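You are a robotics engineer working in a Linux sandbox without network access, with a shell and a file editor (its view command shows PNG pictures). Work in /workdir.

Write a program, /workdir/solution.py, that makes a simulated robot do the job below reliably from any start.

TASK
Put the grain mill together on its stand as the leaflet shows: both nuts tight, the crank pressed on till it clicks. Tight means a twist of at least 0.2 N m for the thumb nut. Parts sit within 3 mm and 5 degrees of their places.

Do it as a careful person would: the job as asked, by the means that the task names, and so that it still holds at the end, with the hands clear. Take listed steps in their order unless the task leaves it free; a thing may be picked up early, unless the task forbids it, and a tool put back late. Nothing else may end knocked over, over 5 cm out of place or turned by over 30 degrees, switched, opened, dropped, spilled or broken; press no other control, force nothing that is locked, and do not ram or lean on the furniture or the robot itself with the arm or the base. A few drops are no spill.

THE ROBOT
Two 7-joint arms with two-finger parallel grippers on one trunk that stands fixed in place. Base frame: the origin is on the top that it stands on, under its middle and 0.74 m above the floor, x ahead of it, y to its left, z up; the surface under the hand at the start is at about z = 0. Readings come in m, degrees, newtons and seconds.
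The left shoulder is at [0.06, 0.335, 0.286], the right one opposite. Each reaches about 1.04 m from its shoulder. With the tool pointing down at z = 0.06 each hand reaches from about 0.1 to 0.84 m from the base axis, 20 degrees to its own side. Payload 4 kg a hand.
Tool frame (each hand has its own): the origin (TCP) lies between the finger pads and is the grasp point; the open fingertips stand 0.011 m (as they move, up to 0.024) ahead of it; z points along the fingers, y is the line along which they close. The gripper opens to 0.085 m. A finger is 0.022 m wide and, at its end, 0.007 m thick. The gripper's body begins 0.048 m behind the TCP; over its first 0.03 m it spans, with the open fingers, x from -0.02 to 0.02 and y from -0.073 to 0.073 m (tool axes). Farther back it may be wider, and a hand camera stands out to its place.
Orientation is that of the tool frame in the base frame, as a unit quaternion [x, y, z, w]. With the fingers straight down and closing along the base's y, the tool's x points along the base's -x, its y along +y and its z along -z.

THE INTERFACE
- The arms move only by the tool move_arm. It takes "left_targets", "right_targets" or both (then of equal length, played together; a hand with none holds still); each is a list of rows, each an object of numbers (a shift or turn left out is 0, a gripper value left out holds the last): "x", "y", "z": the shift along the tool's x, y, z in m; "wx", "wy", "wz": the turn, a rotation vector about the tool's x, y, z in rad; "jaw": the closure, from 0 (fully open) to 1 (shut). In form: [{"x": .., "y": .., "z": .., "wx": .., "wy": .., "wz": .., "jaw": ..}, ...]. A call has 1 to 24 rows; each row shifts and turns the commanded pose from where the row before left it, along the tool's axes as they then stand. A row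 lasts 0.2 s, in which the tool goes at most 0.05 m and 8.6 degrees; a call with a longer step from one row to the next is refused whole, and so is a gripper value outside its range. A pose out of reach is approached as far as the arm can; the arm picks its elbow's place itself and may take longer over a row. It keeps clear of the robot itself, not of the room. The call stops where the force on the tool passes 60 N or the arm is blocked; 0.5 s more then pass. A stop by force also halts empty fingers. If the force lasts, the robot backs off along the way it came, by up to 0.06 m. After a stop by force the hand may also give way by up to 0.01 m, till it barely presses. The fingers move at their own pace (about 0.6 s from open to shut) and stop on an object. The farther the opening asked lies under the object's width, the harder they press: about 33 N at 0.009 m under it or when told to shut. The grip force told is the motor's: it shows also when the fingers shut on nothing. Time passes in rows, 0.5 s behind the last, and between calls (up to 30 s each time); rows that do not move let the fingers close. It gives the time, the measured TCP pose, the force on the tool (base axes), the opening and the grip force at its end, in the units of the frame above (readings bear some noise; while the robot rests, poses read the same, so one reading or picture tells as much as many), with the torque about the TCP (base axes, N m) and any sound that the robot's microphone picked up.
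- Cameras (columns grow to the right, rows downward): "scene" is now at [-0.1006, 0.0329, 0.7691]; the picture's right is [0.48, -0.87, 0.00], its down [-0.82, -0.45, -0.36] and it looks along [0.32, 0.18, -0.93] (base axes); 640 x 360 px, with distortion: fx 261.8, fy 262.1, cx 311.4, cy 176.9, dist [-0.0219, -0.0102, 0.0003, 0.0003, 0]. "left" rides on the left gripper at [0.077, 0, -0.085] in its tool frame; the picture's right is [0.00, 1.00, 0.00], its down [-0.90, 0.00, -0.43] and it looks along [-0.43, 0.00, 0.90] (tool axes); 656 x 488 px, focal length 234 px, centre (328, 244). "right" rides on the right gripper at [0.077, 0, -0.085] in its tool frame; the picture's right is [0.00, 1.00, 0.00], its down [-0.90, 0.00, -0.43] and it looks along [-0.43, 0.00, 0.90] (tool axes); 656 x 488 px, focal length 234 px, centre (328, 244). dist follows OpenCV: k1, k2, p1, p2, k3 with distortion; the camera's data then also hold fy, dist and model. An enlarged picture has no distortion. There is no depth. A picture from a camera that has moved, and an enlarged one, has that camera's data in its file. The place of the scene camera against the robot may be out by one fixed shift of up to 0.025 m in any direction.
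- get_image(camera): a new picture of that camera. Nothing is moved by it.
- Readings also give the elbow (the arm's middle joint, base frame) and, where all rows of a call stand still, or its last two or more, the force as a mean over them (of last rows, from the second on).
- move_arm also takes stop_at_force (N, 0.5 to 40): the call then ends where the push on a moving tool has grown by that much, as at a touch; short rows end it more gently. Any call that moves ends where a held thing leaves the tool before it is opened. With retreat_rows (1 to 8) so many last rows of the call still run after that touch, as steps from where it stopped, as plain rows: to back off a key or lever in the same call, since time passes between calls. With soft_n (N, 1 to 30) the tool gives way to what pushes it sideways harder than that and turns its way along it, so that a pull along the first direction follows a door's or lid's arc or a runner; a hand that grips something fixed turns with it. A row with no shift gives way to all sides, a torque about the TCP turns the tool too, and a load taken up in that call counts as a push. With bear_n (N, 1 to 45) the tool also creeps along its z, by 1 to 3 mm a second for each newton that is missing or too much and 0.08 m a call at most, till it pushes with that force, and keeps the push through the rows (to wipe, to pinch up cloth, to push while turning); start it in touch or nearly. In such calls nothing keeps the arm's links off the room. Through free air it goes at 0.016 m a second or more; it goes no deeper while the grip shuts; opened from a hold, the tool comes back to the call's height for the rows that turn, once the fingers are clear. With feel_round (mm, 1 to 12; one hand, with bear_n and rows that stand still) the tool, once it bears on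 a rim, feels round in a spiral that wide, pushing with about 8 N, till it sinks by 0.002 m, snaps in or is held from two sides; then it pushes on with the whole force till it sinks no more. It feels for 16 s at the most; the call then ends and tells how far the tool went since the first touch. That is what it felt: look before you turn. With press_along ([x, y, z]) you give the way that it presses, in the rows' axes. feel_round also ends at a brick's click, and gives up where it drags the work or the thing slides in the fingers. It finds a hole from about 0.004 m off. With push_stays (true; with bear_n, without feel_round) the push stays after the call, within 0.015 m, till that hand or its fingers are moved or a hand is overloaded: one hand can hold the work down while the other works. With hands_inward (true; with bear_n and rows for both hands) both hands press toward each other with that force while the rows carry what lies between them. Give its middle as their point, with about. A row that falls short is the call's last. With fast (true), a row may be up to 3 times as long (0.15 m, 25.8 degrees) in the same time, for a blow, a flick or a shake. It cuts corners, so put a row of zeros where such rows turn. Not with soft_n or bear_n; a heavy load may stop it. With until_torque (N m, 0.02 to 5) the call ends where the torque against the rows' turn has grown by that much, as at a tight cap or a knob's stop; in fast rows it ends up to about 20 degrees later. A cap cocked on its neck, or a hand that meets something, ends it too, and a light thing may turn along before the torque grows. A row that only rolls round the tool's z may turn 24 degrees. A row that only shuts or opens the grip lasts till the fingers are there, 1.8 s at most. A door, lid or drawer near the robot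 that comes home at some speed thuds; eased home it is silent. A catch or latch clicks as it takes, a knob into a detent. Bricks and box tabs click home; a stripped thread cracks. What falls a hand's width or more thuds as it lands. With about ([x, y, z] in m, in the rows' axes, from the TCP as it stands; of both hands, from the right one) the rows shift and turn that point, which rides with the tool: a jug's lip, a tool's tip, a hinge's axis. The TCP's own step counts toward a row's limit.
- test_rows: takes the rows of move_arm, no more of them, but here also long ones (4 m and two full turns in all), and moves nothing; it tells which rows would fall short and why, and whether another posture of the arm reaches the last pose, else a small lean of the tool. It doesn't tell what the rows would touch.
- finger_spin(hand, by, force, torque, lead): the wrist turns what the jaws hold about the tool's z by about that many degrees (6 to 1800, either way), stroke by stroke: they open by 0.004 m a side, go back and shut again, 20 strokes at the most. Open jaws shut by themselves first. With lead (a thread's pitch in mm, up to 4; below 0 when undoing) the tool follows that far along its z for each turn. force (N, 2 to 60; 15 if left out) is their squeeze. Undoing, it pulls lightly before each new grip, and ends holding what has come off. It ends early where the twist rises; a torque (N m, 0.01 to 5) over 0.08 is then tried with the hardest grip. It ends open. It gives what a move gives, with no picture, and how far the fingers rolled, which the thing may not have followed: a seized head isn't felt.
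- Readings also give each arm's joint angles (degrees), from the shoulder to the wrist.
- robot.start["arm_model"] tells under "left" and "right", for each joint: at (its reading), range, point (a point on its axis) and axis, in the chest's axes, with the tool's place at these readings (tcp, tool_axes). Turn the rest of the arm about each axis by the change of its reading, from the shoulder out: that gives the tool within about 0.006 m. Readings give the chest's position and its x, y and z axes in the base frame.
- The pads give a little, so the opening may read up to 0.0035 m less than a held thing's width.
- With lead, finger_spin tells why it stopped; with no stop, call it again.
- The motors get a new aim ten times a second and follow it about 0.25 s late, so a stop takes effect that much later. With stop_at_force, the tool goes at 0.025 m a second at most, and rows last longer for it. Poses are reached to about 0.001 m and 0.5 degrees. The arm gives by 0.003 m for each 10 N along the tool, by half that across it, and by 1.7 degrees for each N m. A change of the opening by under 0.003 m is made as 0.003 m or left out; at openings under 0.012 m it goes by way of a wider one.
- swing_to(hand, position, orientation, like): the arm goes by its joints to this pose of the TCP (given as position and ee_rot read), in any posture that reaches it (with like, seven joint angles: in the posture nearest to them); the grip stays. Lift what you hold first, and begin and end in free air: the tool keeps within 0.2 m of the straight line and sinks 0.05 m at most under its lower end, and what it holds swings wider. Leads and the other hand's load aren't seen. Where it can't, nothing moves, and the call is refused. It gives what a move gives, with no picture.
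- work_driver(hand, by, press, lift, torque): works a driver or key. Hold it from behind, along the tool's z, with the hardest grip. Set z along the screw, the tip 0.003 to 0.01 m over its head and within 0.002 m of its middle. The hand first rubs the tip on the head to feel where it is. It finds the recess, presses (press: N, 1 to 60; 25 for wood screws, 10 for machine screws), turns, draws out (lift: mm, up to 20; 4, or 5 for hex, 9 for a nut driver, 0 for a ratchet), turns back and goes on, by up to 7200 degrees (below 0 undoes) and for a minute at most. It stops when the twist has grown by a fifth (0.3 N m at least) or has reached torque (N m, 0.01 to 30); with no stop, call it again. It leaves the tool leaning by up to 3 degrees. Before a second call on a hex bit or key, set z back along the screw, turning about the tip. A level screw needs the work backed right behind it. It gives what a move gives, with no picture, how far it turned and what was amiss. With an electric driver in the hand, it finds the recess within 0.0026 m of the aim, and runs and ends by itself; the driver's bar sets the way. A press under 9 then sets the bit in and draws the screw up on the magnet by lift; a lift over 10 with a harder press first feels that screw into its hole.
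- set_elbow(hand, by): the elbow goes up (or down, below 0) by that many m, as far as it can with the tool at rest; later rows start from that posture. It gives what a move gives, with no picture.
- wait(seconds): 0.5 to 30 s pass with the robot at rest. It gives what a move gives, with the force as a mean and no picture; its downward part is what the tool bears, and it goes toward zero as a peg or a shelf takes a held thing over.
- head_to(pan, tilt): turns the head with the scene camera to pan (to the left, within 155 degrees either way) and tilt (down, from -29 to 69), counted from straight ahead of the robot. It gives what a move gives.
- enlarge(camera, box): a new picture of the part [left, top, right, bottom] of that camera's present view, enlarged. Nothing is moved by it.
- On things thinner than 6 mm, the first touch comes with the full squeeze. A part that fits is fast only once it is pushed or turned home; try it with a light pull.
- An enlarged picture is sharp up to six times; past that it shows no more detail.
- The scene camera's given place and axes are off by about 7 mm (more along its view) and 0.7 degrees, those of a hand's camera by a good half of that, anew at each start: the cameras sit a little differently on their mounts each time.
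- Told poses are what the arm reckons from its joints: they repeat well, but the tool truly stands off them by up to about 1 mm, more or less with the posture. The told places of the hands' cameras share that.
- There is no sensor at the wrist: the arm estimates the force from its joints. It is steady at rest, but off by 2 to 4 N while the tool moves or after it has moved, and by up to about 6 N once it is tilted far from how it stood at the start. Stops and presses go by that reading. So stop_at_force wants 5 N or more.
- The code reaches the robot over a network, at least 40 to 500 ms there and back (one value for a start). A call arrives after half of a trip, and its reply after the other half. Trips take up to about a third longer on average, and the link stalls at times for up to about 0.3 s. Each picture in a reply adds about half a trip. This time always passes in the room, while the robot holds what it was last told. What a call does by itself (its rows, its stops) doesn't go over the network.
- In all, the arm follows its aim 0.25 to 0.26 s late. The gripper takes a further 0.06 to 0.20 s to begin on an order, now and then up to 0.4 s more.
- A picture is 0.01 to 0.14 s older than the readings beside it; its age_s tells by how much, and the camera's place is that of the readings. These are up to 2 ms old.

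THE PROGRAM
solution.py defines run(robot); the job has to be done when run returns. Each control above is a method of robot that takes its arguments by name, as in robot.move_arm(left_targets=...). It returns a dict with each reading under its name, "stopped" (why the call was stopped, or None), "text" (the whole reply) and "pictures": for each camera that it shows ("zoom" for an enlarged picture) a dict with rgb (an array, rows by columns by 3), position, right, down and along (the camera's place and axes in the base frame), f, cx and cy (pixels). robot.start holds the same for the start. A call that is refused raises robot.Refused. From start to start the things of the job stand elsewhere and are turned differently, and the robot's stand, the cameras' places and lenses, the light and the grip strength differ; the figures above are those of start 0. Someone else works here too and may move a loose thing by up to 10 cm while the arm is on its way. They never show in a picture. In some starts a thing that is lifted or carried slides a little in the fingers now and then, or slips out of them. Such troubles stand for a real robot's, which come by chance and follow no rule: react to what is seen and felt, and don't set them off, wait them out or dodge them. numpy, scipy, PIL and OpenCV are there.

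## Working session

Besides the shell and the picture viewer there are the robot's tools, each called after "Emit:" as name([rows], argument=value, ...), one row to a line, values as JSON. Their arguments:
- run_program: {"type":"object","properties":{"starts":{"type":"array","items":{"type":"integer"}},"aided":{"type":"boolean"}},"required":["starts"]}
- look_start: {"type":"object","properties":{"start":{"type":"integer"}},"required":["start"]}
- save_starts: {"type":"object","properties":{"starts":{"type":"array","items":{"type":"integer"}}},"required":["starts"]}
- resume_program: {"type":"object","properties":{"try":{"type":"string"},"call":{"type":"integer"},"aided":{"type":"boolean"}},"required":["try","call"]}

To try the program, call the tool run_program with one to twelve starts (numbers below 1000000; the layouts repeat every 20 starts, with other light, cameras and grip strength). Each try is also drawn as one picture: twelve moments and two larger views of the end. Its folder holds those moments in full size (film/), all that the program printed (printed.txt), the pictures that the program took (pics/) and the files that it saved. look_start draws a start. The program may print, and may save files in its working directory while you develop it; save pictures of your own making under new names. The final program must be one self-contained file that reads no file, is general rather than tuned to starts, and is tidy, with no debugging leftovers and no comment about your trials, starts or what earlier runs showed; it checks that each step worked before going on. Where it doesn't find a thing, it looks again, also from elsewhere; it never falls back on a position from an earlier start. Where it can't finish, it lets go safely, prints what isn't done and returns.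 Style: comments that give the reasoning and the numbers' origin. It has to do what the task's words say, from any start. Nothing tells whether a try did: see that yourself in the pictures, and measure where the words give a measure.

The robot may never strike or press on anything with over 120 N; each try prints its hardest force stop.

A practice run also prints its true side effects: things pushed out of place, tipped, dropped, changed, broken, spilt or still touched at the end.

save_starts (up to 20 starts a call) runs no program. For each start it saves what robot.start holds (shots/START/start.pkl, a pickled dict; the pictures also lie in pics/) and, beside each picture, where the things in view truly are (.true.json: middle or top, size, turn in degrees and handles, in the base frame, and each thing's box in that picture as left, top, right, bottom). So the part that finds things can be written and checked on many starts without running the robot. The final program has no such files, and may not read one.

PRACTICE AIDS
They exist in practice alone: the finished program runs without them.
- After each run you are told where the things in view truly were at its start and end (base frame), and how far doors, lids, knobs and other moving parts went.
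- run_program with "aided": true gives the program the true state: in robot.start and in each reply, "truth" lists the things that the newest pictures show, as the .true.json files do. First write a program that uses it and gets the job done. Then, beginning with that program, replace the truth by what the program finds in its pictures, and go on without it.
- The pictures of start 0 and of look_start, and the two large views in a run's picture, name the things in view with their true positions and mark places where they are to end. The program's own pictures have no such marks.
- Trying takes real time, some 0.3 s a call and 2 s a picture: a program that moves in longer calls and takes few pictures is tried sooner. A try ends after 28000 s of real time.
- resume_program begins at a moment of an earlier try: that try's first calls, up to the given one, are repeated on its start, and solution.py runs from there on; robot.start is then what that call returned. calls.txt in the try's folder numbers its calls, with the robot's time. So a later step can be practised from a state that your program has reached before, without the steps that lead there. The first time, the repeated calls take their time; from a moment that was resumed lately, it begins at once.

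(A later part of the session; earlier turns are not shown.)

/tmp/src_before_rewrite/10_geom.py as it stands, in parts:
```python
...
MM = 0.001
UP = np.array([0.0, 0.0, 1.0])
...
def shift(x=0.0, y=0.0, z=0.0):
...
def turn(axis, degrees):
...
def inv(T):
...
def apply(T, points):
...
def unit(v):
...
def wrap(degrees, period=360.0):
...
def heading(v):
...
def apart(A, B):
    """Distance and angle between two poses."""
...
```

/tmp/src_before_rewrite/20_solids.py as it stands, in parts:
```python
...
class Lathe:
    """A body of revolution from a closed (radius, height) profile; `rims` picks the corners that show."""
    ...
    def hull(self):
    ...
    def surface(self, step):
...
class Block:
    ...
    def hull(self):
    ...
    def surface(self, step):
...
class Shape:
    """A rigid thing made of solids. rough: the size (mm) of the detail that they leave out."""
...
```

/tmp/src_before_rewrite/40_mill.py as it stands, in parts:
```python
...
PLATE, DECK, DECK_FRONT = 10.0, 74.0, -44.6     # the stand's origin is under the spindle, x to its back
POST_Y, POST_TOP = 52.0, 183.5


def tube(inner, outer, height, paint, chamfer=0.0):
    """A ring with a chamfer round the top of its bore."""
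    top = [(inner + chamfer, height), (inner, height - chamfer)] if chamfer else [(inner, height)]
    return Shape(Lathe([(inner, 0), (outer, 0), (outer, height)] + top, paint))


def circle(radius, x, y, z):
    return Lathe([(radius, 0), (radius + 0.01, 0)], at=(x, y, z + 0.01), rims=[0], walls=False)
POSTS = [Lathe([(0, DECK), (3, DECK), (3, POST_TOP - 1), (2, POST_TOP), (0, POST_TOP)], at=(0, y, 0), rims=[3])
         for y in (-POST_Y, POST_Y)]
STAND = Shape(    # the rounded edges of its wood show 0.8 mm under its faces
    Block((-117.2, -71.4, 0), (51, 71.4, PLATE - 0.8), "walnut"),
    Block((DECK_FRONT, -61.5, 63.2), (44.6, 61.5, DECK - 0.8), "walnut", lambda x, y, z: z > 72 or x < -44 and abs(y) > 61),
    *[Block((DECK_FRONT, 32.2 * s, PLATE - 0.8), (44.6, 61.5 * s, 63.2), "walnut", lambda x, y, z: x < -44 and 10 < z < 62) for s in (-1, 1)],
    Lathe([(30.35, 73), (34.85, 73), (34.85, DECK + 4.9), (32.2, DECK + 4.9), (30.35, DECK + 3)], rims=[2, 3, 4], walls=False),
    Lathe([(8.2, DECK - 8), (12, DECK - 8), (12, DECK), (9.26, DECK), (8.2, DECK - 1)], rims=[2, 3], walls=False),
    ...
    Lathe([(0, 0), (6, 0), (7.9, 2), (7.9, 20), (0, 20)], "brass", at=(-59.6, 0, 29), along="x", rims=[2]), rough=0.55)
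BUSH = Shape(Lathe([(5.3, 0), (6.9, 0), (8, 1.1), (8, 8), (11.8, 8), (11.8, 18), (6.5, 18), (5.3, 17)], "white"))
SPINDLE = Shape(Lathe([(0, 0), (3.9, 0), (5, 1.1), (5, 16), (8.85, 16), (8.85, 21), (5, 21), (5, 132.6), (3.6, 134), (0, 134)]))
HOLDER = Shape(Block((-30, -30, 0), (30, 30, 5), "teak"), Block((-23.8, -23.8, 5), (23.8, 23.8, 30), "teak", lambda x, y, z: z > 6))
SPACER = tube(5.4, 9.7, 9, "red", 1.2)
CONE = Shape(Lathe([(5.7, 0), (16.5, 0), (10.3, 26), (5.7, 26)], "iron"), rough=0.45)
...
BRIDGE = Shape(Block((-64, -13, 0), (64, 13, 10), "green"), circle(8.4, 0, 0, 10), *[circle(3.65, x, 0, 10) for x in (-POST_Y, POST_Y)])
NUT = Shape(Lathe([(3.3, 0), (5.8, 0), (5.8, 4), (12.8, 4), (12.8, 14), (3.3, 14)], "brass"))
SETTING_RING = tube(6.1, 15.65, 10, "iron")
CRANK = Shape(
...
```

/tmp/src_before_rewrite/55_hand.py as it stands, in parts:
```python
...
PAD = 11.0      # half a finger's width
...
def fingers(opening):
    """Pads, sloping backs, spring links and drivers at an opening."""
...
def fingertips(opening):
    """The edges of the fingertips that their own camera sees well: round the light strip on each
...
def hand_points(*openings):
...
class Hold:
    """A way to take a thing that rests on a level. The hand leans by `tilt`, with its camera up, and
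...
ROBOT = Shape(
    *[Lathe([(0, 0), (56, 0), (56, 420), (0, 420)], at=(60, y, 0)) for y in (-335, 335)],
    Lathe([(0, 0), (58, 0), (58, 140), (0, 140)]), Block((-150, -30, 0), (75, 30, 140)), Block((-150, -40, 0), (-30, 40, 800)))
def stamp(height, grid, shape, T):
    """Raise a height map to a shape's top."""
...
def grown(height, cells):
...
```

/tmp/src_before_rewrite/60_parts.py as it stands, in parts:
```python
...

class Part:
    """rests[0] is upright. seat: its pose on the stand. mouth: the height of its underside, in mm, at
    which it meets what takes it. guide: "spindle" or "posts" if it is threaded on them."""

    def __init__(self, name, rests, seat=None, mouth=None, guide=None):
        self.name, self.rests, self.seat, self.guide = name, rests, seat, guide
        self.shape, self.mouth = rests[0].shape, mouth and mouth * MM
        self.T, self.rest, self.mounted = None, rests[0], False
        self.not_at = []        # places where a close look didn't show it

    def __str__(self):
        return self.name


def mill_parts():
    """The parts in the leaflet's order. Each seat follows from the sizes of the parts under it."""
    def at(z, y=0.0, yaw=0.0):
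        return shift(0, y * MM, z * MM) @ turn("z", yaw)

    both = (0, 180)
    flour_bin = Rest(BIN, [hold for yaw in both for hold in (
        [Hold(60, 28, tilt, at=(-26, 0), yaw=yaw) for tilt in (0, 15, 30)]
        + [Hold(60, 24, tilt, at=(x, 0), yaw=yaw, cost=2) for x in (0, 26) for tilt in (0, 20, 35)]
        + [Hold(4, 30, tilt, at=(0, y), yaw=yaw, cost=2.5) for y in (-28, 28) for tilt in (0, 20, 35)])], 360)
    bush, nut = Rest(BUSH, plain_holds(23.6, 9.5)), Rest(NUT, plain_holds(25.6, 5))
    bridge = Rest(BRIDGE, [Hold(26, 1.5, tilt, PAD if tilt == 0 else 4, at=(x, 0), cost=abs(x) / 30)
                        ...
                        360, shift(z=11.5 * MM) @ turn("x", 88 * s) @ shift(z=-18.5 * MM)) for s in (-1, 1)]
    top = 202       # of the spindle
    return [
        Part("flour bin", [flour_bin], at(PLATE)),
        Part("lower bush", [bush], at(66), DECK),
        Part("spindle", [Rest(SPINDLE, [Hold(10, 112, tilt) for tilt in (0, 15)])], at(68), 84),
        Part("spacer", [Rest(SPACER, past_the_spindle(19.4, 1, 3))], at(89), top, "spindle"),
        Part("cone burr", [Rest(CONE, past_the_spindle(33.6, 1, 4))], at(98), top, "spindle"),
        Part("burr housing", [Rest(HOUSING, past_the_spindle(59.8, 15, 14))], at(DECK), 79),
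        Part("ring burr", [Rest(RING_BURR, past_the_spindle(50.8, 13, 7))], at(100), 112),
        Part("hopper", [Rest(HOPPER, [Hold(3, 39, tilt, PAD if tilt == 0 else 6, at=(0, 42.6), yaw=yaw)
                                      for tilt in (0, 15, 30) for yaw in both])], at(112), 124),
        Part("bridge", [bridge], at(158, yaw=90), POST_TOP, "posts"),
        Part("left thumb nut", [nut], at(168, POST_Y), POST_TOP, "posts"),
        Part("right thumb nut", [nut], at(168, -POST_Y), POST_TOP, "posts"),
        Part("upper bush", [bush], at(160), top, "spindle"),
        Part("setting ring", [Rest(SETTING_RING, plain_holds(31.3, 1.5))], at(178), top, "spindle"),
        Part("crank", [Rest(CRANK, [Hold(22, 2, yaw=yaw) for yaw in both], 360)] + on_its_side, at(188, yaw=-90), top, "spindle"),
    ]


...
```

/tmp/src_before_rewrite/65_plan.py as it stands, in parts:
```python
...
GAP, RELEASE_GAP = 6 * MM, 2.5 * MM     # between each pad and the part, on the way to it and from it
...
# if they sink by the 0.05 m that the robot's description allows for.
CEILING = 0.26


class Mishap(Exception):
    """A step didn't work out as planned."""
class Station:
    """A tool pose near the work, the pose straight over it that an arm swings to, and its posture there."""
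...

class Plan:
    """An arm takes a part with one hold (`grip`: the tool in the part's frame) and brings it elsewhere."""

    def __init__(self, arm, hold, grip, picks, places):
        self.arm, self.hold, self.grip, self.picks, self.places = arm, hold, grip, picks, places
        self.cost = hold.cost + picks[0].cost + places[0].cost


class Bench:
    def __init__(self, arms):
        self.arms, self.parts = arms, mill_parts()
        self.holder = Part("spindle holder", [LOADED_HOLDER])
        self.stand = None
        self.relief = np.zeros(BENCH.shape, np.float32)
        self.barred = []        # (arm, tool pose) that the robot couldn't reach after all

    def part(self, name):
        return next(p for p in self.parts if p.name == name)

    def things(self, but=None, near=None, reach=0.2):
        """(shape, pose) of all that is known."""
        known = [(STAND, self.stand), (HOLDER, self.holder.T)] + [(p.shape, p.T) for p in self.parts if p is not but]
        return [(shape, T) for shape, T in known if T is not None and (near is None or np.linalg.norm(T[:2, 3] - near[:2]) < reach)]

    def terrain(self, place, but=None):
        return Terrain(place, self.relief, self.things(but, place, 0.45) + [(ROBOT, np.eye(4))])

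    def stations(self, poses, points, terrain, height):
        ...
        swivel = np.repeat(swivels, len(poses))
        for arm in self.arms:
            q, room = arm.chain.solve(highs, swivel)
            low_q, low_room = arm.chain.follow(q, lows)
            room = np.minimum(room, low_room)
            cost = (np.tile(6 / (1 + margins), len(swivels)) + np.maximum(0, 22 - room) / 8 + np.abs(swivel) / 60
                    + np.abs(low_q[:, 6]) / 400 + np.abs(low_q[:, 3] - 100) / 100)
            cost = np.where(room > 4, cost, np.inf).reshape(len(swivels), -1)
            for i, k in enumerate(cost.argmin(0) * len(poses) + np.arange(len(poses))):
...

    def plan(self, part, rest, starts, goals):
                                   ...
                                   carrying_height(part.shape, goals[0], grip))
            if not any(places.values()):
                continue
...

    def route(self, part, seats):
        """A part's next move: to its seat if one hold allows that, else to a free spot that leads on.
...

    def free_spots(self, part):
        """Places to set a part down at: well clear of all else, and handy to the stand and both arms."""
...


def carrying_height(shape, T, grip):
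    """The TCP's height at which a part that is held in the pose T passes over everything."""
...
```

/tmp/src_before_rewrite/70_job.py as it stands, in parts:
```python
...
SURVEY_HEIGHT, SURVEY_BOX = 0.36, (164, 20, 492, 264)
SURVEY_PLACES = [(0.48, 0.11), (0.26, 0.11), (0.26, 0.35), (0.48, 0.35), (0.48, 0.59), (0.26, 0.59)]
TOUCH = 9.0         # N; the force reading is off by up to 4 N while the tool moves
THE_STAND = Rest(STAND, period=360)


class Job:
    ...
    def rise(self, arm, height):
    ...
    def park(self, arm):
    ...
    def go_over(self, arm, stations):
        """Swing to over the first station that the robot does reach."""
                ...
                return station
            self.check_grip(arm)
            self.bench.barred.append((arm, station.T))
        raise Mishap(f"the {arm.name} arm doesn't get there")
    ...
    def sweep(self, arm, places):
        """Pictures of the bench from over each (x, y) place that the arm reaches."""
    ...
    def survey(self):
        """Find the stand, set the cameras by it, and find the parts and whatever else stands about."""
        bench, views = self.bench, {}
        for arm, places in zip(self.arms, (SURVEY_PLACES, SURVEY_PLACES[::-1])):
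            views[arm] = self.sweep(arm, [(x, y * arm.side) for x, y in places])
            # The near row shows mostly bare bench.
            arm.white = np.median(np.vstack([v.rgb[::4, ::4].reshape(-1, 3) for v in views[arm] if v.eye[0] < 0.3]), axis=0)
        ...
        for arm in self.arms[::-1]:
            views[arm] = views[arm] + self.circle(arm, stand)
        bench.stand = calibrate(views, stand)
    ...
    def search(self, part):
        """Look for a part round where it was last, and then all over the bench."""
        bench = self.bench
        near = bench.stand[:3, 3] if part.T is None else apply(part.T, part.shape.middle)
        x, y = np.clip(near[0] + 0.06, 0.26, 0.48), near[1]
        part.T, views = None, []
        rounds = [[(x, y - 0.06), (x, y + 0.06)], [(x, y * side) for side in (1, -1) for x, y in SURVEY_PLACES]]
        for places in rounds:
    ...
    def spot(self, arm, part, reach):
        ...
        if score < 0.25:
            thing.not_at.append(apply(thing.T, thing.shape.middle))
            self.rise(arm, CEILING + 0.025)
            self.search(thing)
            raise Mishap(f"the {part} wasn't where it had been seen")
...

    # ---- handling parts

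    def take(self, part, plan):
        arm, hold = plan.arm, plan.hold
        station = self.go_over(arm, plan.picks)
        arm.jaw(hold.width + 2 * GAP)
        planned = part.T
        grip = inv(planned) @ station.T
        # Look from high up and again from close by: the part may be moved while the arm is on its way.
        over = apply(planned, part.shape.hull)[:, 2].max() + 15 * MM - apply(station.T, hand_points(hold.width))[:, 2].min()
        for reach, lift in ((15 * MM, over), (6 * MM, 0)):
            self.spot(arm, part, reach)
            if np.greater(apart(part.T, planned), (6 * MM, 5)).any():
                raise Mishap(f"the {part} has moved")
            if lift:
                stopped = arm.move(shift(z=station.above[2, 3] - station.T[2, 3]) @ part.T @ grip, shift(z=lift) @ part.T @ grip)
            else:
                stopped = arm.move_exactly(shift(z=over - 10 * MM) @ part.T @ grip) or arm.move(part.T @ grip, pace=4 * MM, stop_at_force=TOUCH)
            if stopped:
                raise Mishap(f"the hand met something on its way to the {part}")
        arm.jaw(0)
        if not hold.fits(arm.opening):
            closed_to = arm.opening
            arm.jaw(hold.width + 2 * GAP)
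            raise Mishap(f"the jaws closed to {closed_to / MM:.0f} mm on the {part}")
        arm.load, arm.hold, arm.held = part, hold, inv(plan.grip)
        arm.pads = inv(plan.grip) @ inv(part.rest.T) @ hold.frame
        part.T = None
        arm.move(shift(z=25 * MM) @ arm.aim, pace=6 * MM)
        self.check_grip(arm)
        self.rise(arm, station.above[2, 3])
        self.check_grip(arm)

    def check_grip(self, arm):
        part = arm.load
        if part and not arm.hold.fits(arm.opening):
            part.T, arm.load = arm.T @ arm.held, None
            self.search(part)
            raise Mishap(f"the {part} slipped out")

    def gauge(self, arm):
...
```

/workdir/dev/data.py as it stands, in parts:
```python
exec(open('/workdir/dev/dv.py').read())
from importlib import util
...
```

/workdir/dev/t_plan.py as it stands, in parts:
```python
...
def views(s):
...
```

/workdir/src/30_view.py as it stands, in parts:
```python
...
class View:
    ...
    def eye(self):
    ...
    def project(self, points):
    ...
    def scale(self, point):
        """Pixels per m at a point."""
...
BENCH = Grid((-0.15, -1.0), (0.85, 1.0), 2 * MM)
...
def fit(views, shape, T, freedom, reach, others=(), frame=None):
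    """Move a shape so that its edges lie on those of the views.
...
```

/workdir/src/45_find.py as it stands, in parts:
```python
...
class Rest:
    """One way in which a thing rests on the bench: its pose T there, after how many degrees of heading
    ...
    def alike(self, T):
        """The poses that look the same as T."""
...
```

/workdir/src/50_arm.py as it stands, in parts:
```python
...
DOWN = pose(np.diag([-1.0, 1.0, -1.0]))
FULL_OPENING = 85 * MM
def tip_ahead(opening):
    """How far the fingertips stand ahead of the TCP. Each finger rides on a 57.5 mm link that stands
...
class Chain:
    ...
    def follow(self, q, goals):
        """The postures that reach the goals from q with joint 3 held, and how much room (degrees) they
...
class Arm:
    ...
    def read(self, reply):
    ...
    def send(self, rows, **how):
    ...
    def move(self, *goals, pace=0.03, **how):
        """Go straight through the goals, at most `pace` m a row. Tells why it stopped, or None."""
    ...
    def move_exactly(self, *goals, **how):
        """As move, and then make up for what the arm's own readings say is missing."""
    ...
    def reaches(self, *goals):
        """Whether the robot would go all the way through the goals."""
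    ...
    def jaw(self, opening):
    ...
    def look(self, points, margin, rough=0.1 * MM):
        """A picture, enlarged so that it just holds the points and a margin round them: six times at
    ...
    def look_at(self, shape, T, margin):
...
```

```bash
cd /workdir && cat > /tmp/e.py <<'E'
import sys; sys.path.insert(0,'dev'); from ed import ed
ed('40_mill.py',
'''(6.5, 18), (5.3, 17)], "white"))''','''(6.5, 18), (5.3, 17)], "white"), rough=0.2)''',
'''def tube(inner, outer, height, paint, chamfer=0.0):
    """A ring with a chamfer round the top of its bore."""
    top = [(inner + chamfer, height), (inner, height - chamfer)] if chamfer else [(inner, height)]
    return Shape(Lathe([(inner, 0), (outer, 0), (outer, height)] + top, paint))


''','',
'''SPACER = tube(5.4, 9.7, 9, "red", 1.2)''','''SPACER = Shape(Lathe([(6.6, 0), (9.7, 0), (9.7, 9), (6.6, 9), (5.4, 7.8), (5.4, 1.2)], "red"), rough=0.2)''',
'''NUT = Shape(Lathe([(3.3, 0), (5.8, 0), (5.8, 4), (12.8, 4), (12.8, 14), (3.3, 14)], "brass"))''',
'''NUT = Shape(Lathe([(3.3, 0), (5.8, 0), (5.8, 4), (12.7, 4), (12.7, 13), (12, 14), (3.3, 14)], "brass", rims=[0, 1, 3, 5, 6]), rough=0.35)''',
'''SETTING_RING = tube(6.1, 15.65, 10, "iron")''','''SETTING_RING = Shape(Lathe([(6.1, 0), (15.65, 0), (15.65, 10), (6.1, 10)], "iron"), rough=0.35)''')
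ed('60_parts.py',
('class Part:','    def __str__'), '''class Part:
    """rests[0] is upright. seat: its pose on the stand. gates: what it is threaded on or into on its
    way down, each with the height (mm) of the part's underside at which they meet."""

    def __init__(self, name, rests, seat=None, **gates):
        self.name, self.rests, self.seat = name, rests, seat
        self.shape, self.gates = rests[0].shape, {gate: z * MM for gate, z in gates.items()}
        self.T, self.rest, self.mounted = None, rests[0], False
        self.last = None        # where it was when it was lost from sight
        self.not_at = []        # places where a close look didn't show it

''',
"[Hold(60, 28, tilt, at=(-26, 0), yaw=yaw) for tilt in (0, 15, 30)]","[Hold(60, 26, tilt, at=(-12, 0), yaw=yaw) for tilt in (0, 15, 30)]",
"for x in (0, 26) for tilt","for x in (-26, 4, 26) for tilt",
"at(66), DECK)","at(66), bore=DECK)","at(68), 84)","at(68), bore=84)",
'at(89), top, "spindle")','at(89), spindle=top)','at(98), top, "spindle")','at(98), spindle=top)',
"at(DECK), 79)","at(DECK), bore=79)","at(100), 112)","at(100), bore=112)","at(112), 124)","at(112), bore=124)",
'yaw=90), POST_TOP, "posts")','yaw=90), spindle=top, posts=POST_TOP)',
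'at(168, POST_Y), POST_TOP, "posts")','at(168, POST_Y), posts=POST_TOP)','at(168, -POST_Y), POST_TOP, "posts")','at(168, -POST_Y), posts=POST_TOP)',
'at(160), top, "spindle")','at(160), spindle=top, bore=168)','at(178), top, "spindle")','at(178), spindle=top)','yaw=-90), top, "spindle")','yaw=-90), spindle=top)')
ed('65_plan.py',
('class Plan:','class Bench:'), '''class Plan:
    """An arm takes a part with one hold (`grip`: the tool in the part's frame) and brings it elsewhere."""

    def __init__(self, arm, hold, grip, picks, places):
        self.arm, self.hold, self.grip, self.picks, self.places = arm, hold, grip, picks, places
        self.cost = hold.cost + picks[0].cost + places[0].cost


class Grasp:
    """A part in a hand. In the tool frame: T is its pose, `pads` the frame of the pads' touch, and
    `seen` the pose that its picture gave, which shares the errors of later pictures."""

    def __init__(self, part, plan):
        self.part, self.hold, self.T = part, plan.hold, inv(plan.grip)
        self.pads = self.T @ inv(part.rest.T) @ plan.hold.frame
        self.seen, self.agreement = self.T, 0.0


def attitude(T):
    """All holds close along a level line, so a heading and a tilt tell how the hand is turned."""
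    yaw = heading(T[:3, 1]) - 90
    along = turn("z", -yaw)[:3, :3] @ T[:3, 2]
    return yaw, np.degrees(np.arctan2(-along[0], -along[2]))


''',
('    def free_spots(self','        room = np.minimum'), '''    def skyline(self, but=None):
        height = self.relief.copy()
        for shape, T in self.things(but) + [(ROBOT, np.eye(4))]:
            stamp(height, BENCH, shape, T)
        return height

    def ways(self, arm, goal):
        """Ways to carry a part to over a goal, as lists of tool poses, the best first. They keep low,
        so that a part that slips out doesn't fall far, but pass all things by PASSING."""
        grasp, start = arm.grasp, arm.aim
        cells = round(PASSING / BENCH.step)
        level = grown(np.maximum(self.skyline(), LOOSE_THINGS).astype(np.float32), cells) + PASSING
        points = np.vstack([hand_points(grasp.hold.width)[::3], apply(grasp.T, grasp.part.shape.surface())])
        (yaw, tilt), (end_yaw, end_tilt) = attitude(start), attitude(goal)
        line, short = goal[:3, 3] - start[:3, 3], wrap(end_yaw - yaw)
        found = []
        for spin, bow in itertools.product((short, short - np.copysign(360, short)), (0, 0.25, -0.25)):
            # Two samples for each row of 25 mm or 8 degrees.
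            n = 2 * int(max(np.linalg.norm(line[:2]) * (1 + abs(bow)) / 0.025, np.hypot(spin, end_tilt - tilt) / 8) + 1)
            poses = np.array([shift(*start[:3, 3] + t * line + 4 * t * (1 - t) * bow * np.cross(UP, line))
                              @ turn("z", yaw + t * spin) @ DOWN @ turn("y", tilt + t * (end_tilt - tilt)) for t in np.linspace(0, 1, n + 1)])
            poses[-1] = goal
            need = np.array([T[2, 3] + (level[BENCH.cells(at)] - at[:, 2]).max() for T in poses for at in [apply(T, points)]])
            need[[0, -1]] = np.maximum(need[[0, -1]], (start[2, 3], goal[2, 3]))
            need, poses = ndimage.maximum_filter1d(need, 3)[::2], poses[::2]
            need = (need - 0.04 * np.abs(np.subtract.outer(*[np.arange(len(need))] * 2))).max(1)      # 40 mm a row up or down
            poses[:, 2, 3] = np.minimum(np.maximum.accumulate(need), np.maximum.accumulate(need[::-1])[::-1])
            posture, room = arm.posture[None], 90
            for T in poses:
                posture, left = arm.chain.follow(posture, T[None])
                room = min(room, left[0])
            if need.max() < 0.45:
                found.append((poses[:, 2, 3].sum() + 0.05 * len(poses) + 100 * (room < 3), list(poses)))
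        return [poses for _, poses in sorted(found, key=lambda f: f[0])]

    def free_spots(self, part):
        """Places to set a part down at: well clear of all else, and handy to the stand and both arms."""
        height = self.skyline(part)
''',
"CEILING = 0.26\n","CEILING = 0.26\nPASSING, LOOSE_THINGS = 12 * MM, 40 * MM      # a carried part also passes over a bin or hopper that someone has moved\n",
"            if not any(places.values()):","            if not any(places.values()):")
E
python3 /tmp/e.py
python3 - <<'E'
s=open('/workdir/src/70_job.py').read()
head=s[:s.index('    # ---- handling parts')]
head=head.replace('''        for arm, places in zip(self.arms, (SURVEY_PLACES, SURVEY_PLACES[::-1])):
            views[arm] = self.sweep(arm, [(x, y * arm.side) for x, y in places])
''','''        for arm in self.arms:
            self.park(arm)
        for arm in self.arms:
            arm.jaw(FULL_OPENING)
            own[arm] = arm.look_at(fingertips(arm.opening), arm.T, 15 * MM)
            views[arm] = self.sweep(arm, [(x, y * arm.side) for x, y in SURVEY_PLACES[::-1]])
''').replace("bench, views = self.bench, {}","bench, own, views = self.bench, {}, {}").replace("views[arm] = views[arm] + self.circle(arm, stand)","views[arm] = [own[arm]] + views[arm] + self.circle(arm, stand)")
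head=head.replace('''        near = bench.stand[:3, 3] if part.T is None else apply(part.T, part.shape.middle)
''','''        near = bench.stand[:3, 3] if part.last is None else part.last
''').replace("        part.T, views = None, []\n","        views = []\n")
head=head.replace('''            thing.not_at.append(apply(thing.T, thing.shape.middle))
            self.rise(arm, CEILING + 0.025)
''','''            thing.T, thing.last = None, apply(thing.T, thing.shape.middle)
            thing.not_at.append(thing.last)
''')
head=head.replace("SURVEY_PLACES = [(0.48, 0.11), (0.26, 0.11), (0.26, 0.35), (0.48, 0.35), (0.48, 0.59), (0.26, 0.59)]","SURVEY_PLACES = [(0.48, 0.11), (0.26, 0.11), (0.26, 0.35), (0.48, 0.35), (0.48, 0.59), (0.26, 0.59)]")
head=head.replace("THE_STAND = Rest(STAND, period=360)\n",'''SEATED = 1.8 * MM   # the height over its seat under which a part counts as home; the task allows 3 mm
HALF_IN = -48 * MM  # the bin, as far into its slot as the fingers can bring it
THE_STAND = Rest(STAND, period=360)
''')
head=head.replace("            self.check_grip(arm)\n            self.bench.barred","            self.check_grip(arm)\n            self.bench.barred")
tail='''    # ---- handling parts

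    def take(self, part, plan):
        arm, hold = plan.arm, plan.hold
        station = self.go_over(arm, plan.picks)
        arm.jaw(hold.width + 2 * GAP)
        planned = part.T
        grip = inv(planned) @ station.T
        # Look from high up and again from close by: the part may be moved while the arm is on its way.
        over = apply(planned, part.shape.hull)[:, 2].max() + 15 * MM - apply(station.T, hand_points(hold.width))[:, 2].min()
        for reach, lift in ((15 * MM, over), (6 * MM, 0)):
            self.spot(arm, part, reach)
            if np.greater(apart(part.T, planned), (6 * MM, 5)).any():
                raise Mishap(f"the {part} has moved")
            if lift:
                stopped = arm.move(shift(z=station.above[2, 3] - station.T[2, 3]) @ part.T @ grip, shift(z=lift) @ part.T @ grip)
            else:
                stopped = arm.move_exactly(shift(z=over - 10 * MM) @ part.T @ grip) or arm.move(part.T @ grip, pace=4 * MM, stop_at_force=TOUCH)
            if stopped:
                raise Mishap(f"the hand met something on its way to the {part}")
        arm.jaw(0)
        if not hold.fits(arm.opening):
            closed_to = arm.opening
            arm.jaw(hold.width + 2 * GAP)
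            raise Mishap(f"the jaws closed to {closed_to / MM:.0f} mm on the {part}")
        arm.grasp = Grasp(part, plan)
        self.note_grasp(arm, part.T[2, 3])
        part.T = None
        self.go(arm, shift(z=20 * MM) @ arm.aim, pace=5 * MM)

    def note_grasp(self, arm, level):
        """Measure how a part sits in the hand while it still rests on a known level: one picture tells
        its place well only where its height is known."""
        grasp, shape = arm.grasp, arm.grasp.part.shape
        arm.rest()
        T = arm.T @ grasp.T
        T = shift(z=level - T[2, 3]) @ T
        view = arm.look_at(shape, T, 5 * MM)
        T = fit([view], shape, T, (MM, 0.3 * MM, 0, 0, 0, 1 if grasp.part.rest.period else 0), 2 * MM, frame=arm.T @ grasp.pads)[0]
        grasp.T = grasp.seen = inv(arm.T) @ T
        grasp.seen, grasp.agreement = self.in_hand(arm, view, MM)

    def in_hand(self, arm, view, reach):
        """The held part's pose in the tool frame by a view. The pads leave it free to slide and turn between them."""
        grasp = arm.grasp
        T, agreement = fit([view], grasp.part.shape, arm.T @ grasp.seen, (2 * MM, 0.3 * MM, 2 * MM, 0.5, 3, 0.5), reach, frame=arm.T @ grasp.pads)
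        return inv(arm.T) @ T, agreement

    def gauge(self, arm):
        """Look whether the part has slid in the fingers, and allow for it."""
        grasp, shape = arm.grasp, arm.grasp.part.shape
        arm.rest()
        self.check_grip(arm)
        view = arm.look_at(shape, arm.T @ grasp.seen, 6 * MM)
        seen, agreement = self.in_hand(arm, view, 4 * MM)
        before, now = (view.project(apply(arm.T @ T, shape.hull)) for T in (grasp.seen, seen))
        slid = np.linalg.norm(now - before, axis=1).mean() / view.scale(arm.T[:3, 3])
        if slid > 0.6 * MM:
            grasp.T, grasp.seen = seen @ inv(grasp.seen) @ grasp.T, seen
        return slid, agreement

    def check_grip(self, arm):
        grasp = arm.grasp
        if grasp and not grasp.hold.fits(arm.opening):
            arm.rested = False
            arm.rest()      # jaws that have lost their hold take about half a second to shut
            if arm.opening > 1.2 * MM:
                raise Mishap(f"the {grasp.part} hangs askew in the fingers")
            grasp.part.last, arm.grasp = apply(arm.T @ grasp.T, grasp.part.shape.middle), None
            raise Mishap(f"the {grasp.part} slipped out")

    def go(self, arm, *goals, exactly=False, **how):
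        """Move with a part in the hand. Tells why the move stopped, or None."""
        stopped = (arm.move_exactly if exactly else arm.move)(*goals, **how)
        self.check_grip(arm)
        return stopped

    def carry(self, arm, stations):
        """Carry the part to over the first station that the robot does reach."""
        for station in stations[:3]:
            for way in self.bench.ways(arm, station.T)[:3]:
                if arm.reaches(*way, station.T):
                    if self.go(arm, *way, pace=0.05):
                        raise Mishap(f"the {arm.grasp.part} met something on its way")
                    return station
        self.go(arm, shift(z=max(0, stations[0].above[2, 3] - arm.aim[2, 3])) @ arm.aim)
        return self.go_over(arm, stations)

    def let_go(self, arm):
        """Open the jaws a little, so that they touch nothing else, and draw the hand up."""
        arm.grasp = None
        arm.jaw(arm.opening + 2 * RELEASE_GAP)
        arm.move(*[shift(z=z * MM) @ arm.aim for z in (5, 12, 25, 45)])

    def set_down(self, arm, stations, grip, rest):
        """Put the held part on the bench at one of the stations."""
        grasp = arm.grasp
        goal = self.carry(arm, stations).T @ inv(grip)
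        self.gauge(arm)
        self.go(arm, shift(z=10 * MM) @ goal @ inv(grasp.T), pace=10 * MM)
        self.go(arm, shift(z=-4 * MM) @ goal @ inv(grasp.T), pace=2 * MM, stop_at_force=TOUCH)
        self.press(arm, 6)
        grasp.part.T, grasp.part.rest = goal, rest
        self.let_go(arm)

    def put_back(self, arm):
        """Free the hand of a part that didn't go on: set it down at a free spot, as it was taken."""
        part, bench, grip = arm.grasp.part, self.bench, inv(arm.grasp.T)
        points = hand_points(arm.opening, arm.opening + 2 * RELEASE_GAP)
        for spot in itertools.islice(bench.free_spots(part), 8):
            goals = [shift(*spot) @ turn("z", h) @ part.rest.poses[0] for h in range(0, 360, 15)]
            # The pads may have slid down on the part, so they get 2 mm of grace over the bench.
            stations = bench.stations([shift(z=2 * MM) @ T @ grip for T in goals], points, bench.terrain(spot),
                                      carrying_height(part.shape, goals[0], grip))[arm]
            if stations:
                self.set_down(arm, stations, grip, part.rest)
                part.T = shift(z=-2 * MM) @ part.T
                return
        raise Mishap(f"there is no room to put the {part} down")

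    def press(self, arm, force, way=-UP, **how):
        """Push with a force for a second or two. Gives what was heard."""
        arm.send([{}] * 8, bear_n=force, press_along=(arm.aim[:3, :3].T @ way).tolist(), **how)
        arm.aim = arm.T
        self.check_grip(arm)
        return str(arm.reply.get("heard"))

    # ---- putting parts on

    def mounted(self, but=None):
        return [(p.shape, p.T) for p in self.bench.parts if p.mounted and p is not but]

    def sight_stand(self, arm):
        """The stand's pose as this camera sees it from here. The arm's own small errors then drop out,
        since the part in the hand is measured from the same place."""
        stand, grasp = self.bench.stand, arm.grasp
        view = arm.look(apply(stand, STAND.solids[1].hull()), 8 * MM)
        return fit([view], STAND, stand, (0.6 * MM, 0.6 * MM, 0, 0, 0, 0.1), 2.5 * MM,
                   self.mounted() + [(grasp.part.shape, arm.T @ grasp.T)], stand @ shift(z=DECK * MM))[0]

    def sight_spindle(self, arm, stand):
        """How far the spindle's top lies from over its foot. It leans as far as the play in its bush allows."""
        spindle = self.bench.part("spindle")
        upright, top = stand @ spindle.seat, np.array([[0, 0, SPINDLE.size[2]]])
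        view = arm.look(apply(upright, top), 16 * MM)
        others = self.mounted(spindle) + [(arm.grasp.part.shape, arm.T @ arm.grasp.T)]
        leans = [(0, 0)] + [(r * np.cos(a), r * np.sin(a)) for r, n in ((1.5, 6), (3, 12)) for a in np.arange(n) * 2 * np.pi / n]
        fits = [fit([view], SPINDLE, upright @ turn("x", a) @ turn("y", b), (0.4 * MM, 0.4 * MM, 0, 1, 1, 0), 2 * MM, others, upright)
                for a, b in leans]
        return (apply(max(fits, key=lambda f: f[1])[0], top) - apply(upright, top))[0] * (1, 1, 0)

    def sight_posts(self, arm, stand):
        """How far the tops of the posts that the part goes on lie from where they should."""
        part = arm.grasp.part
        posts = [p for p in POSTS if p.T[1, 3] * part.seat[1, 3] >= 0]
        view = arm.look(apply(stand, [p.T[:3, 3] + POST_TOP * MM * UP for p in posts]), 14 * MM)
        seen = fit([view], Shape(*posts), stand, (MM, MM, 0, 0, 0, 0), 3 * MM, self.mounted() + [(part.shape, arm.T @ arm.grasp.T)], stand)[0]
        return seen[:3, 3] - stand[:3, 3]

    def line_up(self, arm, station, seat):
        """Hold the part over its seat and look. Gives the part's poses at its gates, and its seat as seen from there."""
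        grasp, part, stand = arm.grasp, arm.grasp.part, self.bench.stand
        lift = max(part.gates.values()) + 10 * MM - part.seat[2, 3]
        hover = shift(z=lift) @ seat
        if "bore" not in list(part.gates)[:1]:
            # The spindle or post would hide under the part, so the hand waits a little farther from its camera.
            hover = shift(*-unit(station.T[:3, 0] * (1, 1, 0)) * (part.shape.size[1] / 2 + 14 * MM)) @ hover
            hover[2, 3] = SPINDLE_TOP * MM + 10 * MM
        tool = hover @ inv(grasp.T)
        if arm.aim[2, 3] < tool[2, 3]:
            self.go(arm, shift(z=tool[2, 3] - arm.aim[2, 3]) @ arm.aim, tool, pace=10 * MM)
        elif self.go(arm, shift(z=arm.aim[2, 3] - tool[2, 3]) @ tool, tool, pace=5 * MM, stop_at_force=TOUCH):
            raise Mishap(f"the {part} met something on its way down")
        self.gauge(arm)
        seen = self.sight_stand(arm)
        seat, gates = seen @ inv(stand) @ seat, []
        for gate, height in part.gates.items():
            off = {"spindle": self.sight_spindle, "posts": self.sight_posts}[gate](arm, seen) if gate != "bore" else np.zeros(3)
            gates.append(shift(*off + (height - part.seat[2, 3]) * UP) @ seat)
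        return gates, seat

    def lower(self, arm, gates, seat):
        """Thread the part through its gates and lower it till it touches."""
        grip = inv(arm.grasp.T)
        self.go(arm, shift(z=(arm.aim @ arm.grasp.T)[2, 3] - gates[0][2, 3]) @ gates[0] @ grip, shift(z=4 * MM) @ gates[0] @ grip,
                exactly=True, pace=10 * MM)
        legs = []
        for gate, after in zip(gates, gates[1:] + [seat]):
            depth = gate[2, 3] - after[2, 3]
            legs.append((shift(z=-min(5 * MM, depth / 2)) @ gate, 2 * MM))
            if depth > 15 * MM:
                legs += [(shift(z=depth / 2) @ after, 5 * MM), (shift(z=4 * MM) @ after, 5 * MM)]
        rows = []
        for T, pace in legs + [(shift(z=-3 * MM) @ seat, 2 * MM)]:
            rows += arm.rows([T @ grip], pace)
            arm.aim = T @ grip
        arm.send(rows, stop_at_force=TOUCH)
        arm.aim = arm.T
        self.check_grip(arm)

    def thread(self, part, plan, depth):
        """Carry a part over and lower it to within `depth` of its seat. Gives its seat."""
        arm = plan.arm
        station = self.carry(arm, plan.places)
        for attempt in range(3):
            gates, seat = self.line_up(arm, station, station.T @ inv(plan.grip))
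            self.lower(arm, gates, seat)
            for how in (dict(force=12), dict(force=20, feel_round=2 + attempt), dict(force=30)):
                self.press(arm, **how)
                high = (arm.T @ arm.grasp.T)[2, 3] - seat[2, 3]
                if high < depth:
                    return seat
                # The loose spindle would only follow a hand that feels round on its top.
                if "spindle" in part.gates and high > gates[0][2, 3] - seat[2, 3] - 2 * MM:
                    break
        raise Mishap(f"the {part} stays {high / MM:.0f} mm over its seat")

    def inspect(self, arm, part, seat):
        """Look at a part that was let go on the stand. Gives how high over its seat it appears, and how well it shows."""
        view = arm.look_at(part.shape, seat, 8 * MM)
        T, agreement = fit([view], part.shape, seat, (0.5 * MM, 0.5 * MM, 3 * MM, 1, 1, 1 if part.rests[0].period else 0), 4 * MM,
                           self.mounted(part) + [(STAND, self.bench.stand)])
        return T[2, 3] - seat[2, 3], agreement

    def put_on(self, part, plan):
        seat = self.thread(part, plan, SEATED)
        self.let_go(plan.arm)
        self.inspect(plan.arm, part, seat)
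        return seat

    def slide_in(self, part, plan):
        """The bin: carry it half into its slot, set it down, and push it home by its knob."""
        arm, grasp = plan.arm, plan.arm.grasp
        before = shift(x=-90 * MM - HALF_IN)      # its back end then lies 5 mm short of the slot
        self.carry(arm, [Station(s.cost, self.bench.stand @ before @ inv(self.bench.stand) @ s.T, s.above, s.posture) for s in plan.places])
        seat = self.bench.stand @ part.seat
        half_in = seat @ shift(x=HALF_IN)
        self.gauge(arm)
        self.go(arm, half_in @ before @ shift(z=10 * MM) @ inv(grasp.T), pace=10 * MM)
        self.go(arm, half_in @ before @ shift(z=-3 * MM) @ inv(grasp.T), pace=2 * MM, stop_at_force=TOUCH)
        # Let it settle level on the plate, whatever it did in the fingers.
        self.press(arm, 6)
        arm.jaw(arm.opening + 2 * RELEASE_GAP)
        arm.jaw(0)
        self.check_grip(arm)
        grasp.T = inv(arm.T) @ shift(*((arm.T @ grasp.T)[:3, 3] - seat[:3, 3])) @ seat
        self.note_grasp(arm, seat[2, 3])
        grip = inv(grasp.T)
        self.go(arm, half_in @ before @ shift(z=2.5 * MM) @ grip, exactly=True)
        if self.go(arm, half_in @ shift(z=2.5 * MM) @ grip, pace=4 * MM, stop_at_force=TOUCH):
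            self.go(arm, half_in @ before @ shift(z=2.5 * MM) @ grip)
            raise Mishap("the bin caught in its slot")
        self.go(arm, half_in @ shift(z=-0.5 * MM) @ grip, pace=2 * MM, stop_at_force=TOUCH)
        self.let_go(arm)
        push = seat @ shift(-59.6 * MM - PAD * MM, 0, 20 * MM + tip_ahead(0)) @ turn("z", 0 if arm.aim[0, 0] < 0 else 180) @ DOWN
        arm.jaw(0)
        arm.move(shift(x=HALF_IN - 10 * MM, z=0.05) @ push)
        arm.move(shift(x=HALF_IN - 10 * MM) @ push, pace=5 * MM, stop_at_force=TOUCH)
        arm.move(shift(x=-8 * MM) @ push, pace=4 * MM, stop_at_force=TOUCH)
        arm.move(shift(x=12 * MM) @ push, pace=1.5 * MM, stop_at_force=TOUCH)
        self.press(arm, 10, seat[:3, 0])
        print("bin pushed to", (inv(push) @ arm.T)[:3, 3] / MM)
        arm.move(shift(x=-8 * MM) @ arm.aim, shift(x=-8 * MM, z=0.05) @ arm.aim)
        return seat

    def screw_on(self, part, plan):
        arm = plan.arm
        seat = self.thread(part, plan, 8 * MM)
        held, arm.grasp = arm.grasp.T, None
        for _ in range(8):
            reply = arm.read(self.robot.finger_spin(hand=arm.name, by=1800, force=15, torque=0.35, lead=1.0))
            print((arm.T @ held)[2, 3], {k: v for k, v in reply.items() if k in ("stopped", "fingers rolled", "strokes", "heard")})
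            if reply["stopped"]:
                break
        arm.aim, arm.rested = arm.T, False
        self.let_go(arm)
        self.inspect(arm, part, seat)
        return seat

    def press_on(self, part, plan):
        arm = plan.arm
        seat = self.thread(part, plan, 9 * MM)
        self.let_go(arm)
        self.inspect(arm, part, seat)
        push = seat @ shift(z=17 * MM + tip_ahead(0)) @ inv(shift(*plan.grip[:3, 3])) @ plan.grip
        arm.jaw(0)
        arm.move(shift(z=12 * MM) @ push)
        arm.move(shift(z=-3 * MM) @ push, pace=2 * MM, stop_at_force=TOUCH)
        for force in (15, 30, 45):
            print(force, self.press(arm, force), (arm.T[:3, 3] - push[:3, 3]) / MM)
        arm.move(shift(z=45 * MM) @ push)
        arm.jaw(FULL_OPENING)
        self.inspect(arm, part, seat)
        return seat

    def mount(self, part):
        bench = self.bench
        seat = bench.stand @ part.seat @ shift(x=HALF_IN if part.name == "flour bin" else 0)
        how = {"bin": self.slide_in, "nut": self.screw_on, "crank": self.press_on}.get(part.name.split()[-1], self.put_on)
        for _ in range(10):
            try:
                for arm in self.arms:
                    if arm.grasp:
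                        self.put_back(arm)
                if part.T is None:
                    self.search(part)
                plan, rest = bench.route(part, [seat] if part.name == "crank" else part.rests[0].alike(seat))
                self.take(part, plan)
                if rest:
                    self.set_down(plan.arm, plan.places, plan.grip, rest)
                else:
                    part.T, part.mounted = how(part, plan), True
                    return
            except Mishap as mishap:
                print(f"Trying anew: {mishap}.")
        raise Mishap(f"the {part} isn't on")


def run(robot):
    job = Job(robot)
    try:
        job.survey()
        for part in job.bench.parts:
            job.mount(part)
    except Mishap as mishap:
        print(f"Not done: {mishap}.")
    for arm in job.arms:
        job.park(arm)
'''
open('/workdir/src/70_job.py','w').write(head+tail)
import sys; sys.path.insert(0,'/workdir/dev'); from ed import ed
ed('40_mill.py',"POST_Y, POST_TOP = 52.0, 183.5","POST_Y, POST_TOP, SPINDLE_TOP = 52.0, 183.5, 202.0")
s=open('/workdir/src/60_parts.py').read().replace("    top = 202       # of the spindle\n","").replace("spindle=top","spindle=SPINDLE_TOP"); open('/workdir/src/60_parts.py','w').write(s)
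E
sed -n 1,140p src/70_job.py | grep -n "load\|held\|check_grip" ; cat dev/data.py
```

```text
47:            self.check_grip(arm)
exec(open('/workdir/dev/dv.py').read())
from importlib import util
sys.path.insert(0,'/workdir/dev')
from truth import truth
def survey(s): return pickle.load(open(glob.glob(f'/workdir/runs/00[89]_start{s}/log.pkl')[0],'rb'))
SH={'flour bin':BIN,'bush':BUSH,'spindle':SPINDLE,'spacer':SPACER,'cone burr':CONE,'burr housing':HOUSING,'ring burr':RING_BURR,'hopper':HOPPER,'bridge':BRIDGE,'setting ring':SETTING_RING,'thumb nut':NUT,'crank':CRANK,'spindle holder':HOLDER}
def true_pose(t):
    n=t['name']; c=np.array(t['centre']); sh=SH[n]
    R=turn('z',t['yaw']+(90 if n=='flour bin' else 0))@turn('x',t['tilt'] if n=='crank' else 0)
    return shift(*c)@R@shift(*-sh.middle)
```

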